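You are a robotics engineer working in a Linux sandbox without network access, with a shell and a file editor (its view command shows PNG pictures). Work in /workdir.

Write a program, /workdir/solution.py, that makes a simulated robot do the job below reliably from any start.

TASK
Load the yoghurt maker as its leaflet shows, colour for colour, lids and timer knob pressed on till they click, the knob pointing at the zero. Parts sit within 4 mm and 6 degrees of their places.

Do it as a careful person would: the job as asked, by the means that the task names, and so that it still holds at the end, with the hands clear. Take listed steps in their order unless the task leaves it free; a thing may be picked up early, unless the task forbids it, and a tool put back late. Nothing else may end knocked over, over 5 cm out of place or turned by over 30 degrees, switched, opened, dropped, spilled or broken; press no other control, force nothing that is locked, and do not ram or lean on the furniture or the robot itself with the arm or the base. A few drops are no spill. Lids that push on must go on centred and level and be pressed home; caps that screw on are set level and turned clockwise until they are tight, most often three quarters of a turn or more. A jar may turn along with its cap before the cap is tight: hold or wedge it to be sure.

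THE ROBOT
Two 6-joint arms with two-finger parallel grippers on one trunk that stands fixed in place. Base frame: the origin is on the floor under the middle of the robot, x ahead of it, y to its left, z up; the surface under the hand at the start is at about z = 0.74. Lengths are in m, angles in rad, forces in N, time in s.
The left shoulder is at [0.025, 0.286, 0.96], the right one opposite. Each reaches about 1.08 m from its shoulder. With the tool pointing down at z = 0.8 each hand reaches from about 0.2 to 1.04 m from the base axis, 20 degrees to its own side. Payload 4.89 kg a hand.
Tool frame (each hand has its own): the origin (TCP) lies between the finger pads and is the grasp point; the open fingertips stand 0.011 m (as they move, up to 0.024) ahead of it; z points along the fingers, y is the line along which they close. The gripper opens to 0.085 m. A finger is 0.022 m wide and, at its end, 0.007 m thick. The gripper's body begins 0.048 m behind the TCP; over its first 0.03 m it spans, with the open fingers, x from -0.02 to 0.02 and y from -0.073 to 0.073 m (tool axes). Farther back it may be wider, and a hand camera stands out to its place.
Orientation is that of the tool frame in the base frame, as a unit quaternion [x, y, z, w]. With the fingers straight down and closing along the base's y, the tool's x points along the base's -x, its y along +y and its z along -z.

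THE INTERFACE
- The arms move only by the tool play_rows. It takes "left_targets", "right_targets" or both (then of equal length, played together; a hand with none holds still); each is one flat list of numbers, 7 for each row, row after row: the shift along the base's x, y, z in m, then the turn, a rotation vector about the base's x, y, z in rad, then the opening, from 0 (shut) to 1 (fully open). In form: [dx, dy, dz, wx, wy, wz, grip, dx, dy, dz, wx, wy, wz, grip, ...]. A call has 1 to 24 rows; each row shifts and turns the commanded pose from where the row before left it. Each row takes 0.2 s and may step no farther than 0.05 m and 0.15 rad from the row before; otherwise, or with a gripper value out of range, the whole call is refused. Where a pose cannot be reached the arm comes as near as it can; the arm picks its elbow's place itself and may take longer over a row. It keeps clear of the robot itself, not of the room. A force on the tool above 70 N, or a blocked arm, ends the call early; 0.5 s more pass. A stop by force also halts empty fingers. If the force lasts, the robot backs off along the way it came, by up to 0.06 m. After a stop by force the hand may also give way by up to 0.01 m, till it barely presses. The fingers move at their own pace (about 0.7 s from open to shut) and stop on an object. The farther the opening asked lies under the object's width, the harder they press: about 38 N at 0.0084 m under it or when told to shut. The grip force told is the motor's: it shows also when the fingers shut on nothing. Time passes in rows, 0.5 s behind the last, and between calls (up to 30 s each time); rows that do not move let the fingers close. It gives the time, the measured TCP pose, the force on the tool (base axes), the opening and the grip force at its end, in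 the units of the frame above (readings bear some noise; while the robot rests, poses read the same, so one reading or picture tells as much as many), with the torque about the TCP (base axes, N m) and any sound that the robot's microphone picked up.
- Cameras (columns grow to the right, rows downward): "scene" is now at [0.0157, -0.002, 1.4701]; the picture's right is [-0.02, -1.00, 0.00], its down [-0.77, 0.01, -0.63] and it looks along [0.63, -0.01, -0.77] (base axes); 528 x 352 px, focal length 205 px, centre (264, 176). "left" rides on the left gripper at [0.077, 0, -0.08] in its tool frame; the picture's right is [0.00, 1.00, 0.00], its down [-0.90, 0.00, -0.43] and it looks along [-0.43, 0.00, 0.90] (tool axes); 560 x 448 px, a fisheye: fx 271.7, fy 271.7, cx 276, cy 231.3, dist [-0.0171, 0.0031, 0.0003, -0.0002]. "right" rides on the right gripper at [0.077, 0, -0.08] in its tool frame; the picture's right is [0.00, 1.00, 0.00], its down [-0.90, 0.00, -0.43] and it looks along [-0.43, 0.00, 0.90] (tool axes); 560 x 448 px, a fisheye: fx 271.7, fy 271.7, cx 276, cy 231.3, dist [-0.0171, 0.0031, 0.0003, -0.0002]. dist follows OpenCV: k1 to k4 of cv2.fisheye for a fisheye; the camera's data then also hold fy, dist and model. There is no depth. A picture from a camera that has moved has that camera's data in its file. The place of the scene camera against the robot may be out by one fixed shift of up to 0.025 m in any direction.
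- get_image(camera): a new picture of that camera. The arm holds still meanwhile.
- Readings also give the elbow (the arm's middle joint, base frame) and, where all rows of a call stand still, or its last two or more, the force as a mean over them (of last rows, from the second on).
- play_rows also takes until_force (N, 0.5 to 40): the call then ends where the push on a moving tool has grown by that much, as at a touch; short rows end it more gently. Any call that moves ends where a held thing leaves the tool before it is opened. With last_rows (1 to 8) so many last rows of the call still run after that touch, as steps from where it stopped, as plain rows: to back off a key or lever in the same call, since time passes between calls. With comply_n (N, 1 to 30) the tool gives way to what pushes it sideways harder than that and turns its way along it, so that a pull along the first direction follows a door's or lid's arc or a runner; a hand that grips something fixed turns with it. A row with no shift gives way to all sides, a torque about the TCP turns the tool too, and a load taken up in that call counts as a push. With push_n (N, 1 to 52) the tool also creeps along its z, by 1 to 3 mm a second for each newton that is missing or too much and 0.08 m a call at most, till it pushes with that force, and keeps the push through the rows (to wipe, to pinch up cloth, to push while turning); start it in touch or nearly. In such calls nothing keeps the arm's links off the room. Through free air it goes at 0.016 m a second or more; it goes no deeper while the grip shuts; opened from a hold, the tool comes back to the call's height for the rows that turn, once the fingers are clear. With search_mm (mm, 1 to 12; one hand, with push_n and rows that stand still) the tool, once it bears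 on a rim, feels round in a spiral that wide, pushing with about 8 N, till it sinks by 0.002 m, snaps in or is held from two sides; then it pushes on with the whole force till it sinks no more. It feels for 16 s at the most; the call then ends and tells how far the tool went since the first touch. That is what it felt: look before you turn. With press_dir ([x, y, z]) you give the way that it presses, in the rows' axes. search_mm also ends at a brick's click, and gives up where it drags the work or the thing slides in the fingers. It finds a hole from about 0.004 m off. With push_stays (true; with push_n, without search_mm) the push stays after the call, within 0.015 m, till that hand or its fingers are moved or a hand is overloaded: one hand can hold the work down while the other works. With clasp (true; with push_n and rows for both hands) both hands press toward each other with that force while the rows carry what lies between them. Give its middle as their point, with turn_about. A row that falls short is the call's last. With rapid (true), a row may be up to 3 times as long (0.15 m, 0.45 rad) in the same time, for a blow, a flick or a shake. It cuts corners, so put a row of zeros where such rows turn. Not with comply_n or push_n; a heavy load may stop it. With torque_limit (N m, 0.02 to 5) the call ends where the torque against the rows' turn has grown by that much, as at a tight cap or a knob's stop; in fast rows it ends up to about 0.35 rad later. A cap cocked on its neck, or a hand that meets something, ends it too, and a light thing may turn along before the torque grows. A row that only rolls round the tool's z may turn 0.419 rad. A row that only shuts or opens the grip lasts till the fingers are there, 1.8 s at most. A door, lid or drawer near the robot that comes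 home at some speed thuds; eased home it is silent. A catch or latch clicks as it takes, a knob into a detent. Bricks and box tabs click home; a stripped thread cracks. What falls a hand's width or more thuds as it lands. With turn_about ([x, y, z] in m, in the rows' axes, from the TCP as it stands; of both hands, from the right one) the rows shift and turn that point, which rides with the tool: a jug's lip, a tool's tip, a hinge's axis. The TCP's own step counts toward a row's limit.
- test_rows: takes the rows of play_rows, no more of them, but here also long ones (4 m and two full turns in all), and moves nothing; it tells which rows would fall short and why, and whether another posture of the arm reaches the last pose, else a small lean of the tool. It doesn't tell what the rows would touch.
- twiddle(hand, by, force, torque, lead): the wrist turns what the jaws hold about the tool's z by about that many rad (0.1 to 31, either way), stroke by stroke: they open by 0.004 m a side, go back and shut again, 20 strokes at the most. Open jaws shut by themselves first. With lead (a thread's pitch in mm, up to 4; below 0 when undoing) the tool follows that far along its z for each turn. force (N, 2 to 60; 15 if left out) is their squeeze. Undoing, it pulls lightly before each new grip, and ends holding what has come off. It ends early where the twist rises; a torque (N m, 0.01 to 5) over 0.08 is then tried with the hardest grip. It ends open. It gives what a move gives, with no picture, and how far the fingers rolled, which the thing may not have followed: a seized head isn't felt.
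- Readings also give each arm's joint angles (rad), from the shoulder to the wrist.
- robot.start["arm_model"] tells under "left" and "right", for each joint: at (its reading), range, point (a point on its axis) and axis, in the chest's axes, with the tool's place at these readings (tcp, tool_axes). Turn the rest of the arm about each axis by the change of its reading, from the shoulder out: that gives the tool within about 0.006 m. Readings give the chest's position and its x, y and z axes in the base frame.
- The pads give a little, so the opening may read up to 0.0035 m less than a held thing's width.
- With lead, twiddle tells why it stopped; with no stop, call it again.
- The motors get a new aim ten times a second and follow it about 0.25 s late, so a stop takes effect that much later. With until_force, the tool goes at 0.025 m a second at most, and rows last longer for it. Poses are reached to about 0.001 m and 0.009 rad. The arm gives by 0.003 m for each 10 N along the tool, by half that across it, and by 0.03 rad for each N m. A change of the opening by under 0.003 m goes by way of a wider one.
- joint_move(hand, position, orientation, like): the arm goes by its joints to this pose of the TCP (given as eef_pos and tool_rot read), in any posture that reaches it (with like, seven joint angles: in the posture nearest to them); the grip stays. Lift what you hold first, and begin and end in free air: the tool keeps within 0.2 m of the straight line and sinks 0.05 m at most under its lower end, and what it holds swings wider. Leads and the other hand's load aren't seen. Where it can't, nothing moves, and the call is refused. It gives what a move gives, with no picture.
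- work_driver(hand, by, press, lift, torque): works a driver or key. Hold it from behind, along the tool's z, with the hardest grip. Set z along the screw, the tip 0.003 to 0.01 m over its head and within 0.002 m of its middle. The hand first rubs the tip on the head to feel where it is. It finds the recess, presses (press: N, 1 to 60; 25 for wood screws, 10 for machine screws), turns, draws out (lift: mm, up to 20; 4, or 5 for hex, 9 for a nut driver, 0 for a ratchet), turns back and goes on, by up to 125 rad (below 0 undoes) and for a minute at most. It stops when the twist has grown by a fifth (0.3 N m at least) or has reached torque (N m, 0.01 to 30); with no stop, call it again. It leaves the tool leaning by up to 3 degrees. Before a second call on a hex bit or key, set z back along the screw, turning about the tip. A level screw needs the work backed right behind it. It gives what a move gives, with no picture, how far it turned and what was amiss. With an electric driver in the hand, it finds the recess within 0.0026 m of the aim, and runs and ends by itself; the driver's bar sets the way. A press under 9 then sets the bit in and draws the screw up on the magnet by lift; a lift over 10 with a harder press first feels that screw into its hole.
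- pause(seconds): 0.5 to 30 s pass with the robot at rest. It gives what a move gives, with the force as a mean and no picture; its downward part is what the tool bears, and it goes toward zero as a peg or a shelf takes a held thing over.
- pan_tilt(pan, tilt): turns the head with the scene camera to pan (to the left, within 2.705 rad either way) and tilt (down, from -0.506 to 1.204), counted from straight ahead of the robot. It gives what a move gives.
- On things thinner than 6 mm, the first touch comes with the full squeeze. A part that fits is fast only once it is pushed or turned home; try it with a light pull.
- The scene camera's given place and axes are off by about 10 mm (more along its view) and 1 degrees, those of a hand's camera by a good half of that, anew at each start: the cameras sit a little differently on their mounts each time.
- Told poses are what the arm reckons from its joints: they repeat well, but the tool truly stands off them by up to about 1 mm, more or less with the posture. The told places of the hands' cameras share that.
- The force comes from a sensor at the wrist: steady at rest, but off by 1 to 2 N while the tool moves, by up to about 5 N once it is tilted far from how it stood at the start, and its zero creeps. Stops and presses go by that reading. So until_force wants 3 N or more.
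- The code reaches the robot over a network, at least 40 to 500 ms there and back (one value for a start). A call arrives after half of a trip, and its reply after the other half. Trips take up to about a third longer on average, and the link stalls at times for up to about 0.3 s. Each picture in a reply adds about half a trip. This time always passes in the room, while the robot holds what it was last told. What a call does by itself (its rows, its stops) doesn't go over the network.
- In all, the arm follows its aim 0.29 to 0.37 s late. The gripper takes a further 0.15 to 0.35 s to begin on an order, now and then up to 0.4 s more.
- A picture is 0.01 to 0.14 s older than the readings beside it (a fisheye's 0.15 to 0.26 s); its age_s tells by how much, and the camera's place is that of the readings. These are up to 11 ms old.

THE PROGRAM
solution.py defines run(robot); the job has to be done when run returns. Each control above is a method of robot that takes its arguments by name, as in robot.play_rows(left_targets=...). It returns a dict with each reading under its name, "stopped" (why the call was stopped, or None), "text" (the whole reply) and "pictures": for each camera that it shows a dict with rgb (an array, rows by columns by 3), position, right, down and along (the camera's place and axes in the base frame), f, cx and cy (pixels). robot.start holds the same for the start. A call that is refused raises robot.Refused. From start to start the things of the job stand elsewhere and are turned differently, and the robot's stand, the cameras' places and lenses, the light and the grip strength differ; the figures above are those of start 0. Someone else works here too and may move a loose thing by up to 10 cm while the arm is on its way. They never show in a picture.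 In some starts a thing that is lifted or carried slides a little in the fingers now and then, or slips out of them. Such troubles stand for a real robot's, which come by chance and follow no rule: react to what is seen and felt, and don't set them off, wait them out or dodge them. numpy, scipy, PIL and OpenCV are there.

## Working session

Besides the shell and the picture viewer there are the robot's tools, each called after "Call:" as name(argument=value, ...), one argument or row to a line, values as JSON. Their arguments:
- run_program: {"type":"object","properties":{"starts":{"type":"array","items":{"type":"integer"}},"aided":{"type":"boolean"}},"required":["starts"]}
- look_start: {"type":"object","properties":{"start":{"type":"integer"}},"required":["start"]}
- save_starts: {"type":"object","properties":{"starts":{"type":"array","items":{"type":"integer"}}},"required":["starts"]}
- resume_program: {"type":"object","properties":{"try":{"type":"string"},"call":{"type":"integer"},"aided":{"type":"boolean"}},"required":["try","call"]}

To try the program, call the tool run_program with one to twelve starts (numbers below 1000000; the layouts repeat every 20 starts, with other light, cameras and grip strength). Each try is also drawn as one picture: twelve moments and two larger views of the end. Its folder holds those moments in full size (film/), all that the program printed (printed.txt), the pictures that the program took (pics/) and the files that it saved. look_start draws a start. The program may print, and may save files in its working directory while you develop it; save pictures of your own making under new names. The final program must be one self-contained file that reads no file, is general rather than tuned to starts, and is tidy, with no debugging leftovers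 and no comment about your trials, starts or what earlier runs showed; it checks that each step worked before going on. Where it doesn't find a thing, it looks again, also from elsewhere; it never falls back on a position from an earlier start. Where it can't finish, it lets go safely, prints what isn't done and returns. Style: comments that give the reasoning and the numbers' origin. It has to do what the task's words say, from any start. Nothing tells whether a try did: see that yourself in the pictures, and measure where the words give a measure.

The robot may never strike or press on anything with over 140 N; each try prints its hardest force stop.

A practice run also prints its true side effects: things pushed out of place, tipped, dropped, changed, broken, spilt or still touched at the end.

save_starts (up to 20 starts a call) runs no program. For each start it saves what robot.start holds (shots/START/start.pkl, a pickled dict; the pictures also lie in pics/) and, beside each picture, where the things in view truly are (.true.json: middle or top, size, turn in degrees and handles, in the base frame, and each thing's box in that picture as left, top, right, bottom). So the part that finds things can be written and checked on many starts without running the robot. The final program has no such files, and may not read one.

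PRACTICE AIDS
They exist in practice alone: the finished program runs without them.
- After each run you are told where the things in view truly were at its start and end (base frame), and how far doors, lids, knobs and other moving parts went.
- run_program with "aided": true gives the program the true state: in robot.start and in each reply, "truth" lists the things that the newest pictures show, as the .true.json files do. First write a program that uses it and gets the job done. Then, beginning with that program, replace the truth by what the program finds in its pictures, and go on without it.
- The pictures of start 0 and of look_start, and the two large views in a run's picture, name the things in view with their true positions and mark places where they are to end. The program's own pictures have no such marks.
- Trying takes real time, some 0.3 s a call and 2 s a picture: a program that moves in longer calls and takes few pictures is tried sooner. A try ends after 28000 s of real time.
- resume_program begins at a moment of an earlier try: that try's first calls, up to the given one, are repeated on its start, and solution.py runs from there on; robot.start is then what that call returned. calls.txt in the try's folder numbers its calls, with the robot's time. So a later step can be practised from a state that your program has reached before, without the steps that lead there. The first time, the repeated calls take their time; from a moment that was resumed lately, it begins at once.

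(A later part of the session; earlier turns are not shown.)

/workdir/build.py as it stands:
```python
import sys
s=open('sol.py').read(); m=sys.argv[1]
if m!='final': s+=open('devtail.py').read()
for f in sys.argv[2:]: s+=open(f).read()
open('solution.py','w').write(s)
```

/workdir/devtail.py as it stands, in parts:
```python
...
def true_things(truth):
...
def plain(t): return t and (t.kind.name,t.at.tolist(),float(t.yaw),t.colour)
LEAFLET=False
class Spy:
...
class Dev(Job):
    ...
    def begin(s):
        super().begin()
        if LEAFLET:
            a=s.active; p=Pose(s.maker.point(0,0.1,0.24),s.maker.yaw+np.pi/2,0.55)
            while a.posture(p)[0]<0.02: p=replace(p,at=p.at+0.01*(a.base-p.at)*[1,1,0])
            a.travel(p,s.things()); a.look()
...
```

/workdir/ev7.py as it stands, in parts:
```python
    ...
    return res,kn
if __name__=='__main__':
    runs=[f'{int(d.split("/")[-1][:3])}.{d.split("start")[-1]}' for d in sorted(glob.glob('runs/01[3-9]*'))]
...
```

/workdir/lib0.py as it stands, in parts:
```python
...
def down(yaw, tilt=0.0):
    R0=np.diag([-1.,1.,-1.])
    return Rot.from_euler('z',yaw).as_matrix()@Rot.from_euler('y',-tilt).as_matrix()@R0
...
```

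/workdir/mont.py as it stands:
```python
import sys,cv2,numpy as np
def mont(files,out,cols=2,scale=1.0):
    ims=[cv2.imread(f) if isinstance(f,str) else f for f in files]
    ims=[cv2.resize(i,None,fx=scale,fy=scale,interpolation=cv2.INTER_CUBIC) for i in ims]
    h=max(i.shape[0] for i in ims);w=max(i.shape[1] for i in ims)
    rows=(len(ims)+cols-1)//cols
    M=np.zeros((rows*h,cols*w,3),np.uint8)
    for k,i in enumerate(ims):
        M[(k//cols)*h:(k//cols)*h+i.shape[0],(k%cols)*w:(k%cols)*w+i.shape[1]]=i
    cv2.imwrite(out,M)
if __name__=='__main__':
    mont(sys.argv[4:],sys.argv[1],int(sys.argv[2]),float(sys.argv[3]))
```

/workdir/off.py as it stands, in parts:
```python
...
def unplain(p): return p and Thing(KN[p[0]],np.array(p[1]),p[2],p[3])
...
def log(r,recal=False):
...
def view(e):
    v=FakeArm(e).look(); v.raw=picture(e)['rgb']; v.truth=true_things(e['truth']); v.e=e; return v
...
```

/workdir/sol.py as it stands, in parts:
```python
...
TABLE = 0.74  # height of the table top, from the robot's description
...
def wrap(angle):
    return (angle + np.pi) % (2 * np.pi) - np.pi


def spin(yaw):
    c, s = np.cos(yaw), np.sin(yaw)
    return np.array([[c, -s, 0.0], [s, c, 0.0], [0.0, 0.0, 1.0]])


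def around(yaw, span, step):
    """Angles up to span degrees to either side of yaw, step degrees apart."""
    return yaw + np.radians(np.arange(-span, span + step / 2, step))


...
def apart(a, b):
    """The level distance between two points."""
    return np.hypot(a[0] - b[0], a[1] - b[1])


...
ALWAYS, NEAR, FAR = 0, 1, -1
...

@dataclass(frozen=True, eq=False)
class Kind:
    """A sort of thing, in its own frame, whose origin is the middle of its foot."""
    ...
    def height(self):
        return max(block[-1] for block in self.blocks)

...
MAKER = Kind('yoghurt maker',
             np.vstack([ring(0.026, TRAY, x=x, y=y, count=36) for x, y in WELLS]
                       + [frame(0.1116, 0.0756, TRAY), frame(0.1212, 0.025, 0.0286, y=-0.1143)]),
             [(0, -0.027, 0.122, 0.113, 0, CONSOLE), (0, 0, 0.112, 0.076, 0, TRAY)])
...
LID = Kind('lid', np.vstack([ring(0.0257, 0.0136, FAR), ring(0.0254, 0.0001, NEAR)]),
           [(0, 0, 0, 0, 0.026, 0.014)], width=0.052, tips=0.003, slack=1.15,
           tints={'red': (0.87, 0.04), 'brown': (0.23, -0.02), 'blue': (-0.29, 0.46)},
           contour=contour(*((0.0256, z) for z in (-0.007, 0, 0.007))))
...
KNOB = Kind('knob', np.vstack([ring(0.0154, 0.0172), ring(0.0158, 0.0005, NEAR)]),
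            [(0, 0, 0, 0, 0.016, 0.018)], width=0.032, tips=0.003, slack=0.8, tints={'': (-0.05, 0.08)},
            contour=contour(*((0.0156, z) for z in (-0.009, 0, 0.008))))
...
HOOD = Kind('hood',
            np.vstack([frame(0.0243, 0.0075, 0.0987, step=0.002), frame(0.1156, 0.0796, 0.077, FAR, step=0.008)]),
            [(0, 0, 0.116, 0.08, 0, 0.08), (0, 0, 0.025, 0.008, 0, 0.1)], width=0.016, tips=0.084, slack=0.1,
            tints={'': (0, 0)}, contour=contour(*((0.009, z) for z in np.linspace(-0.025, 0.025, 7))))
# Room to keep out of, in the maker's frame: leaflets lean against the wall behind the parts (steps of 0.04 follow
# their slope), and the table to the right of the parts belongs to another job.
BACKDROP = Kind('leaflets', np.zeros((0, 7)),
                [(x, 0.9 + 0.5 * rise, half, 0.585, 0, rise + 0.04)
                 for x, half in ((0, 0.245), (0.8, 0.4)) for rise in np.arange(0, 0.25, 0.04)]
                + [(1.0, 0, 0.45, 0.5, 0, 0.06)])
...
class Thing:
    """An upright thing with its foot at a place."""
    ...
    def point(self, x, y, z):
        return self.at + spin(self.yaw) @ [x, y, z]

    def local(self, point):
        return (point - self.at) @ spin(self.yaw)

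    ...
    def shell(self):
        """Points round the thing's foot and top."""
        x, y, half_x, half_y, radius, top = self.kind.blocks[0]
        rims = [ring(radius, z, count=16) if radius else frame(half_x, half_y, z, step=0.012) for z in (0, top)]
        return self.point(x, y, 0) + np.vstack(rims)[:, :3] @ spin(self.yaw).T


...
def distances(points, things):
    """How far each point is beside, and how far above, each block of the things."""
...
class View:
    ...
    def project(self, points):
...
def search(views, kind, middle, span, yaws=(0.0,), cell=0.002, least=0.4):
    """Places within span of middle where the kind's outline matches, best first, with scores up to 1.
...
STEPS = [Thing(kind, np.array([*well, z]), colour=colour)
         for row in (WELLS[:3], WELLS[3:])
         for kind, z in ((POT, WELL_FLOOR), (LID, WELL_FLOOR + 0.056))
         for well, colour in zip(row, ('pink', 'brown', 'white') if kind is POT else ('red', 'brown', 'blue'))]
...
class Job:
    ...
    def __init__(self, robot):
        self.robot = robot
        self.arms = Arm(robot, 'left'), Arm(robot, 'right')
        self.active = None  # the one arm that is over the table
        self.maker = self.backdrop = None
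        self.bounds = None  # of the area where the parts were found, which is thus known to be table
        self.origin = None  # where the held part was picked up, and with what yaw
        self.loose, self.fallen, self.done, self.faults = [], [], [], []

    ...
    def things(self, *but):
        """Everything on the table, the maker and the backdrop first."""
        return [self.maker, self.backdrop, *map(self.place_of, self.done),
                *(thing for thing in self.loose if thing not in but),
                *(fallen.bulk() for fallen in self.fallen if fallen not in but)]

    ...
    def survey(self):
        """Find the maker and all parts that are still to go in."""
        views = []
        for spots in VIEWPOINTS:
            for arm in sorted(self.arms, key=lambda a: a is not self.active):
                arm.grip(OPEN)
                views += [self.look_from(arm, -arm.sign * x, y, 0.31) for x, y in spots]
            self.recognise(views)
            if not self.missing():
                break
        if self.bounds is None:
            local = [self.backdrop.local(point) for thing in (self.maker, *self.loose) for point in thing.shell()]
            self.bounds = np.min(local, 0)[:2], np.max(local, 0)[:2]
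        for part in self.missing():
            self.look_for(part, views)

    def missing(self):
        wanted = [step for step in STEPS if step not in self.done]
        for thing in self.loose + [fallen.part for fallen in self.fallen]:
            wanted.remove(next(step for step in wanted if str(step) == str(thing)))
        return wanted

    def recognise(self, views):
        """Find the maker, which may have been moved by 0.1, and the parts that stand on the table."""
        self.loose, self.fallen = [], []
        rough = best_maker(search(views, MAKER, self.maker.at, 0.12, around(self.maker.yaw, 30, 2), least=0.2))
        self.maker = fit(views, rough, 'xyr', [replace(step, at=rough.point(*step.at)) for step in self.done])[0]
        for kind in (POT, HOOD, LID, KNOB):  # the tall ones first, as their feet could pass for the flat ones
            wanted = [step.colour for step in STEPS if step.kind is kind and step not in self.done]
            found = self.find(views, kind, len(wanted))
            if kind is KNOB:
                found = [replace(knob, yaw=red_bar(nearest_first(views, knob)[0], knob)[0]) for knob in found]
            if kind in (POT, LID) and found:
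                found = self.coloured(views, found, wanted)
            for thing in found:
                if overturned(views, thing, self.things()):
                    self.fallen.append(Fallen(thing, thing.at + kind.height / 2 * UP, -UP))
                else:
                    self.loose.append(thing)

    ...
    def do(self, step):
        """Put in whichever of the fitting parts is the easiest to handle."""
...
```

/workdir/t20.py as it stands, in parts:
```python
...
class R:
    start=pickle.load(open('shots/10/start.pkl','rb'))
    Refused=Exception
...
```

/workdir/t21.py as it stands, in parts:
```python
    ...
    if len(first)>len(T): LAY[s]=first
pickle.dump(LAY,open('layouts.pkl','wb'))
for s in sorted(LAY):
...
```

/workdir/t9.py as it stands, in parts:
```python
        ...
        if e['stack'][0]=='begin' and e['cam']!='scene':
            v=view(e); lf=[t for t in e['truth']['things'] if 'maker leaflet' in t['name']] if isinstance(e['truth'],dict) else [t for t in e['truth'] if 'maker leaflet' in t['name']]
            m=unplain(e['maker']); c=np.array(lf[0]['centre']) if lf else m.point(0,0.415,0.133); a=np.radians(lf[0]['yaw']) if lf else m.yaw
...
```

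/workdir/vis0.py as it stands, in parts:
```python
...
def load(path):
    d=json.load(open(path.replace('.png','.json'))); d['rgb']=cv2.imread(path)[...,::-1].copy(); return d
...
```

```bash
cd /workdir; cat > t22.py <<'E'
import pickle,sys,time
exec(open('off.py').read())
LAY=pickle.load(open('layouts.pkl','rb'))
class R:
    start=pickle.load(open('shots/10/start.pkl','rb')); Refused=Exception
def leaf_kind(x0,y0,half=0.21,m=0.0):
    return Kind('leaflets',np.zeros((0,7)),[(x,y+0.585+0.5*rise,h,0.585,0,rise+0.04) for x,y,h in ((x0,y0-m,half+m),(0.8,0.315,0.4)) for rise in np.arange(0,0.25,0.04)]+[(1.0,0,0.45,0.5,0,0.06)])
class Sim(Job):
    def pick(s,arm,thing,yaw,lean): s.loose.remove(thing); s.active=arm; s.leans.append(round(np.degrees(lean)))
    def set_down(s,arm,spot,yaw): s.loose.append(spot); return spot
    def insert(s,*a): pass
def trial(things,maker,kind,step,bounds,moved):
    j=Sim(R); j.leans=[]; j.maker=maker; j.backdrop=replace(maker,kind=kind); j.done=STEPS[:step]; j.loose=list(things); j.bounds=bounds
    try: j.do(STEPS[step]); return True
    except Trouble as e: return False
if __name__=='__main__':
  part=int(sys.argv[1]); N=int(sys.argv[2]); rng=np.random.default_rng(part); out=[]
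  for s in sorted(LAY)[part::2]:
    T=true_things(list(LAY[s].values())); maker=[t for t in T if t.kind is MAKER][0]; parts=[t for t in T if t.kind is not MAKER]
    lf=[t for t in LAY[s].values() if 'maker leaflet' in t['name']][0]; lx,ly,_=maker.local(np.array(lf['centre'])); ly-=0.0965
    real=replace(maker,kind=leaf_kind(lx,ly))
    loc=[maker.local(p) for t in T for p in t.shell()]; bounds=np.min(loc,0)[:2],np.max(loc,0)[:2]
    left=list(parts)
    for i,step in enumerate(STEPS):
        opts=[t for t in left if str(t)==str(step)]
        th=min(opts,key=lambda t:apart(t.at,maker.point(*step.at))); left.remove(th)
        others=[t for t in left if str(t)!=str(step)] if len(opts)==1 else None
        if len(opts)>1: continue   # a twin would be taken instead; count it at its own step
        for k in range(N):
            for _ in range(200):
                a=rng.uniform(0,2*np.pi); d=rng.uniform(0.04,0.1); mv=replace(th,at=th.at+d*np.array([np.cos(a),np.sin(a),0]))
                L=np.array([maker.local(p) for p in mv.shell()])
                if distances(mv.shell(),left+[maker,real])[0].min()>0.008 and distances(np.vstack([o.shell() for o in left+[maker]]),[mv])[0].min()>0.008 and L[:,1].min()>-0.2 and L[:,0].min()>-0.42: break
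            else: continue
            ok=trial(left+[mv],maker,BACKDROP,i,bounds,mv); ok2=ok or trial(left+[mv],maker,leaf_kind(lx,ly,m=0.005),i,bounds,mv)
            out.append((s,i,ok,ok2,mv.at))
            if not ok: print(s,i,step,ok2,mv.at[:2].round(3),maker.local(mv.at)[:2].round(3),round(min(apart(mv.at,[0.06,k*0.42]) for k in(1,-1)),3),flush=True)
  print(len(out),sum(not o[2] for o in out),sum(not o[3] for o in out))
  pickle.dump(out,open(f'mc{part}.pkl','wb'))
E
export OMP_NUM_THREADS=1; (time timeout 560 python3 t22.py 0 6 > mc0.txt) 2>&1 | grep real & timeout 560 python3 t22.py 1 6 > mc1.txt; wait; cat mc0.txt mc1.txt
```

```text
real	3m30.340s
0 12 knob False [ 1.105 -0.035] [0.286 0.351] 1.114
10 11 blue lid True [1.009 0.129] [0.252 0.298] 0.992
10 11 blue lid True [1.042 0.106] [0.292 0.307] 1.031
12 12 knob False [0.937 0.08 ] [0.136 0.313] 0.94
16 11 blue lid False [ 1.168 -0.177] [0.381 0.245] 1.134
16 11 blue lid False [ 1.135 -0.198] [0.373 0.207] 1.098
16 11 blue lid False [ 1.166 -0.19 ] [0.389 0.234] 1.129
16 12 knob False [ 1.082 -0.064] [0.241 0.264] 1.082
480 8 6
7 12 knob False [ 1.106 -0.039] [0.29  0.249] 1.114
7 12 knob False [1.114 0.004] [0.265 0.285] 1.133
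9 11 blue lid False [ 1.078 -0.038] [0.27  0.279] 1.088
11 11 blue lid False [ 1.1   -0.121] [0.393 0.187] 1.082
11 12 knob False [ 1.089 -0.005] [0.304 0.26 ] 1.109
19 11 blue lid False [ 1.076 -0.027] [0.261 0.286] 1.09
480 6 6
```

```bash
cd /workdir; cat > t23.py <<'E'
import glob,re,numpy as np
for f in sorted(glob.glob('runs/*/trace.txt')):
    step=None; last=''
    for l in open(f):
        m=re.search(r'===== (\d+)',l)
        if m: step=int(m.group(1))
        if not l.startswith('   #'): last=l
        m=re.search(r'refind (.*) prior-true \[(.*?)\]',l)
        if m and 'pick' in last:
            v=np.array(m.group(2).split(),float)
            if np.hypot(*v[:2])>12: print(f[5:-10],step,m.group(1),-v,round(np.hypot(*v[:2])),last.split()[1],last.split()[3])
        m=re.search(r'maker change \[(.*?)\]',l)
E
python3 t23.py; grep -l "maker is not where" runs/*/printed.txt
```

```text
012_start0 12 knob [ 32.3 -88.7  -0. ] 94 r rows=14
012_start11 0 pink pot [59.6 40.2 -0. ] 72 l rows=11
014_start8 3 red lid [63.5 56.5 -0. ] 85 t=295 pick/do/do
015_start26 1 brown pot [-58.4 -75.3  -0. ] 95 t=286 pick/do/do
017_start29 0 pink pot [-55.9 -49.3  -0. ] 75 t=172 pick/do/do
024_start35 1 brown pot [-53.7 -70.9  -0. ] 89 t=453 pick/do/do
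024_start35 12 knob [15.1 -0.8 -0. ] 15 t=952 travel/pick/do
031_start104 2 white pot [-65.9 -73.8  -0. ] 99 t=267 pick/do/do
031_start109 8 white pot [ -7.5 -67.4  -0. ] 68 t=501 pick/do/do
034_start110 11 blue lid [84.8 30.9 -0. ] 90 t=612 pick/shift/bring_near
034_start112 0 pink pot [52.6 15.5 -0. ] 55 t=162 pick/do/do
```

```bash
cd /workdir; cat > t24.py <<'E'
import sys
exec(open('off.py').read())
L=log(sys.argv[1]); E=[e for e in L if 'survey' in e['stack']][:8]
ims=[]
for e in E:
    v=view(e); d=e['truth']; d=d['things'] if isinstance(d,dict) else d
    im=v.raw[...,::-1].copy(); mk=unplain(e['maker'])
    for x in (-0.21,0.21):
        for t in np.linspace(0,1,8):
            q=v.project(mk.point(x,0.322+0.193*t*0.7,0.265*t)); cv2.circle(im,tuple(q.astype(int)),2,(0,0,255),-1)
    ims.append(im)
cv2.imwrite('v/l.png',np.vstack([np.hstack(ims[:3]),np.hstack([ims[3],ims[6],ims[7]])]))
E
python3 t24.py 34.110
```

```text
(no output)
```

View /workdir/v/l.png

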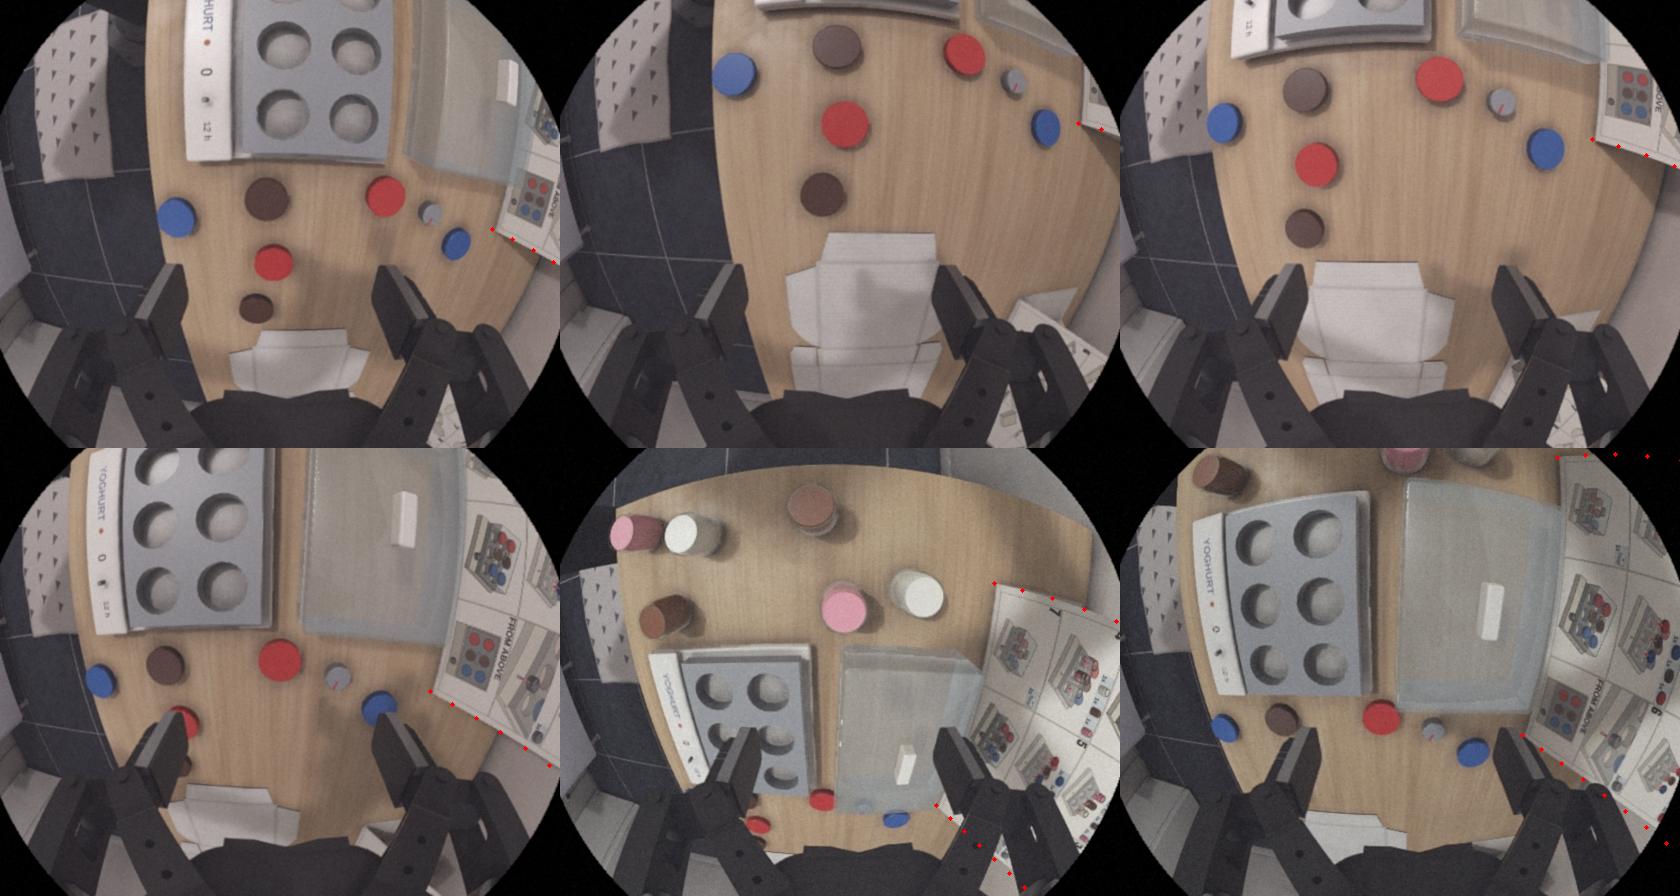

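```bash
cd /workdir; cat > t25.py <<'E'
import sys,time,re
exec(open('off.py').read())
def leaning(x,y,half): return [(x,y+0.5+0.5*r,half,0.5,0,r+0.04) for r in np.arange(0,0.25,0.04)]
LEAF=Kind('leaflet',np.array([[x,0,0,0,-1,0,0] for x in np.linspace(-0.2,0.2,21)]+[[k*0.21,0.5*z,z,k,0,0,0] for k in(-1,1) for z in np.linspace(0.015,0.09,6)]),leaning(0,0,0.21))
LAY=pickle.load(open('layouts.pkl','rb'))
for d in sorted(glob.glob('runs/*/log.pkl'))[int(sys.argv[1])::2]:
    m=re.search(r'(\d+)_start(\d+)',d); r=f'{int(m.group(1))}.{m.group(2)}'; s=int(m.group(2))%20
    try:
        L=log(r); E=[e for e in L if 'survey' in e['stack']][:8]; assert len(E)==8 and 'begin' in L[0]['stack'] and E[0]['mount'] is not None
        V=[view(e) for e in E]; mk=unplain(E[0]['maker'])
    except Exception as x: continue
    t0=time.time(); F=search(V,LEAF,mk.point(0,0.31,0),0.15,around(mk.yaw,4,2),0.004,0.1); dt=time.time()-t0
    lf=[t for t in LAY[s].values() if 'maker leaflet' in t['name']][0]; y=np.radians(lf['yaw']); c=np.array(lf['centre'])+spin(y)@[0,-0.0965,0]
    sc,f=F[0]; print(r,'%.2f'%sc,[round(x[0],2) for x in F[1:2]],((f.at-c)@spin(y)*1000)[:2].round(),round(np.degrees(wrap(f.yaw-y)),1),'%.1fs'%dt,flush=True)
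E
export OMP_NUM_THREADS=1; python3 t25.py 0 > a0.txt & python3 t25.py 1 > a1.txt; wait; sort -n a0.txt a1.txt | paste - - 
```

```text
11.4 0.48 [np.float64(0.38)] [-3.  6.] -0.1 0.4s	12.0 0.60 [np.float64(0.38)] [2. 5.] 0.1 0.4s
12.1 0.63 [np.float64(0.34)] [-1.  4.] 0.0 0.4s	12.11 0.52 [np.float64(0.33)] [3. 8.] 0.1 0.4s
12.16 0.50 [np.float64(0.38)] [3. 6.] 1.0 0.4s	12.18 0.60 [np.float64(0.24)] [-2.  7.] 0.9 0.4s
12.19 0.63 [np.float64(0.34)] [0. 6.] -0.1 0.4s	12.7 0.59 [np.float64(0.34)] [-1.  5.] 0.0 0.4s
12.9 0.52 [np.float64(0.38)] [1. 3.] -1.0 0.4s	13.2 0.64 [np.float64(0.24)] [0. 5.] -0.1 0.4s
13.3 0.52 [np.float64(0.33)] [0. 6.] 1.0 0.4s	13.5 0.62 [np.float64(0.39)] [-0.  4.] -0.8 0.4s
13.7 0.60 [np.float64(0.35)] [-0.  5.] -0.1 0.4s	14.10 0.64 [np.float64(0.31)] [0. 5.] -0.0 0.4s
14.12 0.57 [np.float64(0.37)] [-2.  7.] 0.1 0.4s	14.13 0.54 [np.float64(0.37)] [2. 4.] -0.0 0.4s
14.14 0.63 [np.float64(0.38)] [4. 8.] 0.0 0.4s	14.15 0.59 [np.float64(0.36)] [1. 8.] 1.1 0.4s
14.17 0.47 [np.float64(0.44)] [-2.  5.] -1.0 0.4s	14.6 0.53 [np.float64(0.35)] [2. 4.] 0.0 0.4s
14.8 0.56 [np.float64(0.4)] [1. 5.] -0.1 0.4s	15.25 0.63 [np.float64(0.38)] [-2.  8.] -1.0 0.4s
15.26 0.52 [np.float64(0.31)] [-0.  7.] -0.1 0.4s	16.21 0.67 [np.float64(0.34)] [3. 8.] 0.0 0.4s
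16.24 0.53 [np.float64(0.39)] [1. 6.] 0.0 0.4s	16.27 0.53 [np.float64(0.34)] [-1.  5.] 0.0 0.4s
16.28 0.51 [np.float64(0.42)] [1. 4.] -0.1 0.4s	17.22 0.60 [np.float64(0.21)] [0. 5.] -0.1 0.4s
17.23 0.53 [np.float64(0.36)] [-0.  5.] -1.0 0.4s	17.29 0.44 [np.float64(0.36)] [-0.  4.] -0.8 0.4s
17.30 0.67 [np.float64(0.35)] [2. 5.] -0.1 0.4s	18.31 0.49 [np.float64(0.32)] [-0.  5.] 0.0 0.4s
18.32 0.52 [np.float64(0.37)] [-1.  6.] 0.0 0.4s	19.33 0.51 [np.float64(0.38)] [3. 4.] -0.1 0.4s
19.34 0.66 [np.float64(0.36)] [1. 4.] -0.0 0.4s	23.42 0.63 [np.float64(0.23)] [-1.  5.] 0.1 0.4s
23.50 0.63 [np.float64(0.3)] [0. 6.] -0.1 0.4s	23.54 0.65 [np.float64(0.36)] [0. 4.] 0.0 0.4s
24.35 0.60 [np.float64(0.36)] [1. 7.] 1.1 0.4s	24.36 0.55 [np.float64(0.39)] [2. 6.] 1.0 0.4s
24.37 0.51 [np.float64(0.49)] [-1.  4.] -1.0 0.4s	24.39 0.63 [np.float64(0.3)] [1. 7.] -0.1 0.4s
28.101 0.62 [np.float64(0.32)] [1. 5.] -0.0 0.4s	31.104 0.49 [np.float64(0.36)] [-2.  5.] -0.2 0.4s
31.105 0.64 [np.float64(0.38)] [-1.  7.] -1.1 0.4s	31.106 0.50 [np.float64(0.34)] [-3.  4.] -0.0 0.4s
31.107 0.59 [np.float64(0.39)] [-1.  5.] 0.1 0.4s	31.108 0.54 [np.float64(0.41)] [1. 4.] 0.1 0.4s
31.109 0.51 [np.float64(0.37)] [-1.  6.] -1.1 0.4s	34.109 0.51 [np.float64(0.36)] [2. 3.] -1.1 0.4s
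34.110 0.65 [np.float64(0.31)] [0. 5.] -0.0 0.4s	34.111 0.50 [np.float64(0.32)] [-1.  5.] 0.1 0.4s
34.112 0.57 [np.float64(0.41)] [-1.  6.] 0.0 0.4s	
```

```bash
cd /workdir; sed -i 's/\[round(x\[0\],2) for x in F\[1:2\]\]/[(float(round(x[0],2)),mk.local(x[1].at)[:2].round(2)) for x in F[1:2]]/; s/np.linspace(-0.2,0.2,21)/np.linspace(-0.2,0.2,14)/; s/np.linspace(0.015,0.09,6)/np.linspace(0.01,0.08,8)/; s/0,0.31,0),0.15/0,0.36,0),0.13/' t25.py; export OMP_NUM_THREADS=1; python3 t25.py 0 > a0.txt & python3 t25.py 1 > a1.txt; wait; sort -n a0.txt a1.txt | sed 's/array//' | paste - - 
```

```text
11.4 0.53 [] [-3.  5.] -0.1 0.4s	12.0 0.62 [] [-1.  7.] 0.1 0.4s
12.1 0.66 [] [2. 6.] 0.0 0.5s	12.11 0.56 [] [ 0. 10.] 0.1 0.5s
12.16 0.55 [(0.17, ([0.03, 0.49]))] [3. 6.] 1.0 0.4s	12.18 0.65 [] [-2.  9.] 0.9 0.4s
12.19 0.64 [(0.24, ([0.03, 0.52]))] [0. 5.] -0.1 0.5s	12.7 0.64 [] [-1.  4.] 0.0 0.5s
12.9 0.55 [(0.22, ([0.02, 0.5 ]))] [-2.  5.] -1.0 0.5s	13.2 0.66 [(0.23, ([0.07, 0.47]))] [0. 4.] -0.1 0.5s
13.3 0.56 [(0.18, ([0.08, 0.46]))] [0. 5.] -1.0 0.4s	13.5 0.66 [] [-0.  3.] -0.8 0.4s
13.7 0.62 [(0.2, ([0.07, 0.47]))] [-0.  4.] -0.1 0.4s	14.10 0.66 [] [0. 4.] -0.0 0.4s
14.12 0.59 [(0.16, ([-0.02,  0.51]))] [-2.  6.] 0.1 0.4s	14.13 0.60 [] [2. 3.] -0.0 0.4s
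14.14 0.66 [] [4. 7.] 0.0 0.4s	14.15 0.59 [(0.19, ([0. , 0.5]))] [1. 7.] 1.1 0.4s
14.17 0.52 [(0.19, ([0.02, 0.52]))] [-2.  4.] -1.0 0.5s	14.6 0.59 [] [2. 3.] 0.0 0.5s
14.8 0.60 [(0.15, ([-0.02,  0.51]))] [1. 4.] -0.1 0.4s	15.25 0.65 [] [-2.  7.] -1.0 0.5s
15.26 0.57 [] [-0.  6.] -0.1 0.4s	16.21 0.69 [] [2. 7.] 0.0 0.5s
16.24 0.58 [] [1. 5.] 0.0 0.5s	16.27 0.53 [] [-1.  4.] 0.0 0.5s
16.28 0.55 [] [1. 3.] -0.1 0.4s	17.22 0.62 [] [0. 4.] -0.1 0.4s
17.23 0.60 [(0.22, ([0.08, 0.46]))] [-0.  4.] -1.0 0.4s	17.29 0.47 [] [-3.  6.] -0.8 0.5s
17.30 0.69 [] [2. 4.] -0.1 0.4s	18.31 0.55 [] [-0.  4.] 0.0 0.4s
18.32 0.54 [(0.17, ([-0.01,  0.51]))] [-1.  5.] 0.0 0.5s	19.33 0.57 [] [0. 6.] -0.1 0.5s
19.34 0.67 [] [1. 3.] -0.0 0.4s	23.42 0.64 [] [-1.  4.] 0.1 0.4s
23.50 0.62 [] [3. 8.] -0.1 0.4s	23.54 0.67 [] [0. 4.] 0.0 0.4s
24.35 0.58 [(0.22, ([0.01, 0.51]))] [1. 6.] 1.1 0.4s	24.36 0.60 [(0.19, ([0.03, 0.5 ]))] [2. 5.] 1.0 0.4s
24.37 0.56 [(0.24, ([0.02, 0.52]))] [-1.  3.] -1.0 0.4s	24.39 0.64 [(0.21, ([0.03, 0.51]))] [1. 6.] -0.1 0.4s
28.101 0.61 [] [1. 4.] -0.0 0.4s	31.104 0.55 [] [-1.  4.] -0.2 0.4s
31.105 0.65 [] [-1.  6.] -1.1 0.4s	31.106 0.55 [(0.21, ([0.05, 0.44]))] [-0.  6.] -0.0 0.4s
31.107 0.63 [] [2. 7.] 0.1 0.4s	31.108 0.58 [] [1. 3.] 0.1 0.5s
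31.109 0.56 [(0.21, ([-0.02,  0.49]))] [-1.  5.] -1.1 0.4s	34.109 0.56 [(0.2, ([-0.02,  0.49]))] [-1.  5.] -1.1 0.4s
34.110 0.69 [] [0. 4.] -0.0 0.4s	34.111 0.56 [] [-1.  4.] 0.1 0.4s
34.112 0.56 [(0.21, ([-0.06,  0.48]))] [-1.  6.] 0.0 0.4s	
```

```bash
cd /workdir; python3 - <<'E'
s=open('sol.py').read()
def rep(old,new):
    global s
    assert s.count(old)==1,(s.count(old),old)
    s=s.replace(old,new)
a=s.index("# Room to keep out of, in the maker's frame"); b=s.index("@dataclass(frozen=True, eq=False)\nclass Thing")
s=s[:a]+'''# The leaflet is known by its foot, whose middle is its origin, and by the lower part of its sides.
LEAFLET = Kind('leaflet',
               np.array([[x, 0, 0, 0, -1, 0, ALWAYS] for x in np.linspace(-0.2, 0.2, 14)]
                        + [[k * 0.21, z / 2, z, k, 0, 0, ALWAYS] for k in (-1, 1) for z in np.linspace(0.01, 0.08, 8)]),
               slope(0, -0.005, 0.215))
# In the maker's frame, the table to the right of the parts belongs to another job, which has a leaflet of its own.
BACKDROP = Kind('other job', np.zeros((0, 7)), [(1.0, 0, 0.45, 0.5, 0, 0.06), *slope(0.8, 0.315, 0.4)])


'''+s[b:]
rep('''@dataclass(frozen=True, eq=False)
class Kind:''','''def slope(x, y, half_width):
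    """Blocks that follow, in steps of 0.04, a leaflet that leans back from its foot at x, y by half its height."""
    return [(x, y + 0.5 + rise / 2, half_width, 0.5, 0, rise + 0.04) for rise in np.arange(0, 0.25, 0.04)]


@dataclass(frozen=True, eq=False)
class Kind:''')
rep("self.maker = self.backdrop = None\n","self.maker = self.backdrop = self.leaflet = None\n")
rep('''        return [self.maker, self.backdrop, *map(self.place_of, self.done),
''','''        return [self.maker, self.backdrop, *filter(None, [self.leaflet]), *map(self.place_of, self.done),
''')
rep('''            if not self.missing():
                break
''','''            if self.leaflet and not self.missing():
                break
''')
rep('''        """Find the maker, which may have been moved by 0.1, and the parts that stand on the table."""
        self.loose, self.fallen = [], []
''','''        """Find the leaflet, the maker, which may have been moved by 0.1, and the parts that stand on the table."""
        self.loose, self.fallen = [], []
        behind = self.backdrop.point(0, 0.36, 0)  # the strip between the parts and the wall
        for _, leaflet in search(views, LEAFLET, behind, 0.14, around(self.backdrop.yaw, 4, 2), 0.004, 0.35)[:1]:
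            self.leaflet = leaflet
''')
rep('"""Find the maker and all parts that are still to go in."""','"""Find all that is on the table; a part that is missing is also sought lying down."""')
open('sol.py','w').write(s)
E
sed -i 's/^LEAFLET=False/LOOK_LEAF=False/; s/if LEAFLET:/if LOOK_LEAF:/' devtail.py
cat > t26.py <<'E'
# whole job planned offline on every layout, and random moves, with the measured leaflet
import pickle,sys
exec(open('off.py').read())
LAY=pickle.load(open('layouts.pkl','rb'))
class R:
    start=pickle.load(open('shots/10/start.pkl','rb')); Refused=Exception
class Sim(Job):
    def pick(s,arm,thing,yaw,lean): s.loose.remove(thing); s.active=arm; s.leans.append(round(np.degrees(lean)))
    def set_down(s,arm,spot,yaw): s.loose.append(spot); s.shifts+=1; return spot
    def insert(s,arm,step,*a): s.done.append(step)
def make(s):
    T=true_things(list(LAY[s].values())); j=Sim(R); j.leans=[]; j.shifts=0; j.maker=[t for t in T if t.kind is MAKER][0]; j.loose=[t for t in T if t.kind is not MAKER]
    lf=[t for t in LAY[s].values() if 'maker leaflet' in t['name']][0]; y=np.radians(lf['yaw']); c=np.array(lf['centre'])+spin(y)@[0,-0.0965+0.004,0]; c[2]=TABLE
    j.leaflet=Thing(LEAFLET,c,y); j.backdrop=replace(j.maker,kind=BACKDROP)
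    loc=[j.maker.local(p) for t in T for p in t.shell()]; j.bounds=np.min(loc,0)[:2],np.max(loc,0)[:2]; return j
if __name__=='__main__':
  for s in sorted(LAY)[int(sys.argv[1])::2]:
    j=make(s)
    try:
        for st in STEPS: j.do(st)
    except Trouble as e: print('FAIL',e)
    print(s,j.shifts,[l for l in j.leans if l],flush=True)
  j=make(10); j.done=STEPS[:11]; j.loose=[t for t in j.loose if t.kind in(KNOB,HOOD)]+[Thing(LID,np.array([1.037,0.129,TABLE]),0,'blue')]; j.do(STEPS[11]); print(j.leans)
E
export OMP_NUM_THREADS=1; python3 t26.py 0 > a0.txt & python3 t26.py 1 > a1.txt; wait; sort -n a0.txt a1.txt
```

```text
0 1 [-34]
[-42, 0]
[-42, 0]
1 3 [10, -42, -10]
2 2 [10, 10]
3 1 [18]
4 2 [-26, -34]
5 0 []
6 2 [18, 18]
7 4 [18, -26, -42]
8 2 [18, -10]
9 2 [-26, -48]
10 1 [18]
11 4 [-10, 10, -42, -34]
12 1 [-26]
13 1 [10]
14 2 [-10, 10]
15 1 [10]
16 3 [18, -48, -42]
17 1 [-26]
18 0 []
19 2 [-34, -26]
```

```bash
cd /workdir; python3 build.py log; cat runs/031_start107/printed.txt; grep -n -B8 -A6 "RECOVER" runs/031_start107/trace.txt | sed -n 9,60p | cut -c1-260
```

```text
Trouble on the way to putting in the pink pot: the left hand was stopped: stopped in row 10 (left hand): the force on the tool changed by as much as was asked; the commanded pose now lies on the row's line, as far along as the tool got.
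The yoghurt maker is loaded.
done 14 calls 457 pics 90 fails 0 wall 603 cpu 38
22:   # RECOVER
23-53 t=95 r grip/let_go/take_stock rows=1 [] pos=[0.677, 0.0143, 0.901] F=[-0.6, 0.2, 0.0] gap=0.0853 0.1 q=[ 0.4  1.2  1.9  1.6 -2.7]  
24-54 t=96 r let_go/take_stock/take_stock rows=2 [] pos=[0.677, 0.0142, 0.901] F=[-0.6, 0.6, 0.2] gap=0.0853 0.0 q=[ 0.4  1.2  1.9  1.6 -2.7]  
25-55 t=97 r grip/survey/take_stock rows=1 [] pos=[0.677, 0.0142, 0.901] F=[-0.5, 0.8, 0.1] gap=0.0853 0.1 q=[ 0.4  1.2  1.9  1.6 -2.7]  
26-57 t=103 r travel/look_from/look_from rows=24 [] pos=[0.7601, -0.0895, 0.9495] F=[-0.5, 0.6, 0.0] gap=0.0853 0.1 q=[ 0.3  1.1  1.8  1.6 -0.1]  
27-58 t=106 r travel/look_from/look_from rows=12 [] pos=[0.7963, -0.134, 0.97] F=[-0.5, 0.7, 0.1] gap=0.0853 0.1 q=[0.2 1.  1.7 1.6 1. ]  
28-61 t=109 r travel/look_from/look_from rows=12 [] pos=[0.9151, -0.2692, 0.9705] F=[0.1, 0.6, -0.3] gap=0.0853 0.1 q=[0.  0.4 1.5 1.6 0.8]  
--
38-84 t=145 l travel/look_from/look_from rows=12 [] pos=[0.8368, 0.0495, 0.9704] F=[-1.0, 0.4, -0.6] gap=0.0853 0.2 q=[ 0.3  0.5  1.5  1.6 -0.5]  
39-   # survey 8 views; loose 14 done 0
40-   # ===== 0 pink pot
41-86 t=152 l grip/pick/do rows=1 [] pos=[0.8368, 0.0496, 0.9704] F=[-0.6, 0.2, 0.2] gap=0.0644 0.1 q=[ 0.3  0.5  1.5  1.6 -0.5]  
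42-88 t=156 l travel/pick/do rows=18 [] pos=[0.5523, 0.058, 0.8895] F=[-0.1, 0.3, -0.4] gap=0.0644 0.1 q=[ 0.4  1.7  2.2  1.6 -0. ]  
43-   # refind pink pot prior-true [ 0.4 -0.3  0. ] est-true [ 0.3 -0.4  0. ] tilt 0 share 0.94
44-90 t=158 l pick/do/do rows=2 [] pos=[0.5523, 0.058, 0.8895] F=[-0.2, 0.8, 0.1] gap=0.0644 0.0 q=[ 0.4  1.7  2.2  1.6 -0. ]  
45-91 t=162 l pick/do/do rows=11 [('until_force', 6)] pos=[0.5522, 0.0594, 0.8022] F=[-0.2, 0.2, -1.4] gap=0.0644 0.1 q=[ 0.4  1.8  2.4  1.6 -0. ] stopped in row 10 (left hand): the force on the tool changed by as much as was asked; the commanded pose now lies
46:   # RECOVER
47-92 t=163 l grip/let_go/take_stock rows=1 [] pos=[0.5522, 0.0591, 0.8023] F=[-1.3, -0.1, -0.4] gap=0.0719 0.0 q=[ 0.4  1.8  2.4  1.6 -0. ]  
48-93 t=165 l let_go/take_stock/take_stock rows=6 [] pos=[0.5521, 0.0588, 0.8899] F=[-0.6, 0.8, -0.3] gap=0.0725 0.0 q=[ 0.4  1.7  2.2  1.6 -0. ]  
49-94 t=167 l grip/survey/take_stock rows=1 [] pos=[0.5521, 0.0588, 0.8899] F=[-0.6, 0.7, -0.4] gap=0.0853 0.1 q=[ 0.4  1.7  2.2  1.6 -0. ]  
50-96 t=170 l travel/look_from/look_from rows=14 [] pos=[0.709, -0.0504, 0.9699] F=[-0.9, 0.0, -1.0] gap=0.0853 0.1 q=[ 0.5  0.9  1.7  1.6 -0.3]  
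51-99 t=174 l travel/look_from/look_from rows=13 [] pos=[0.575, 0.0698, 0.9704] F=[0.5, -0.4, -0.4] gap=0.0853 0.2 q=[ 0.4  1.6  2.   1.6 -0.4]  
52-102 t=178 l travel/look_from/look_from rows=12 [] pos=[0.7091, 0.1764, 0.9697] F=[-1.0, 0.3, -0.7] gap=0.0853 0.1 q=[ 0.2  1.4  1.9  1.6 -0.6]  
```

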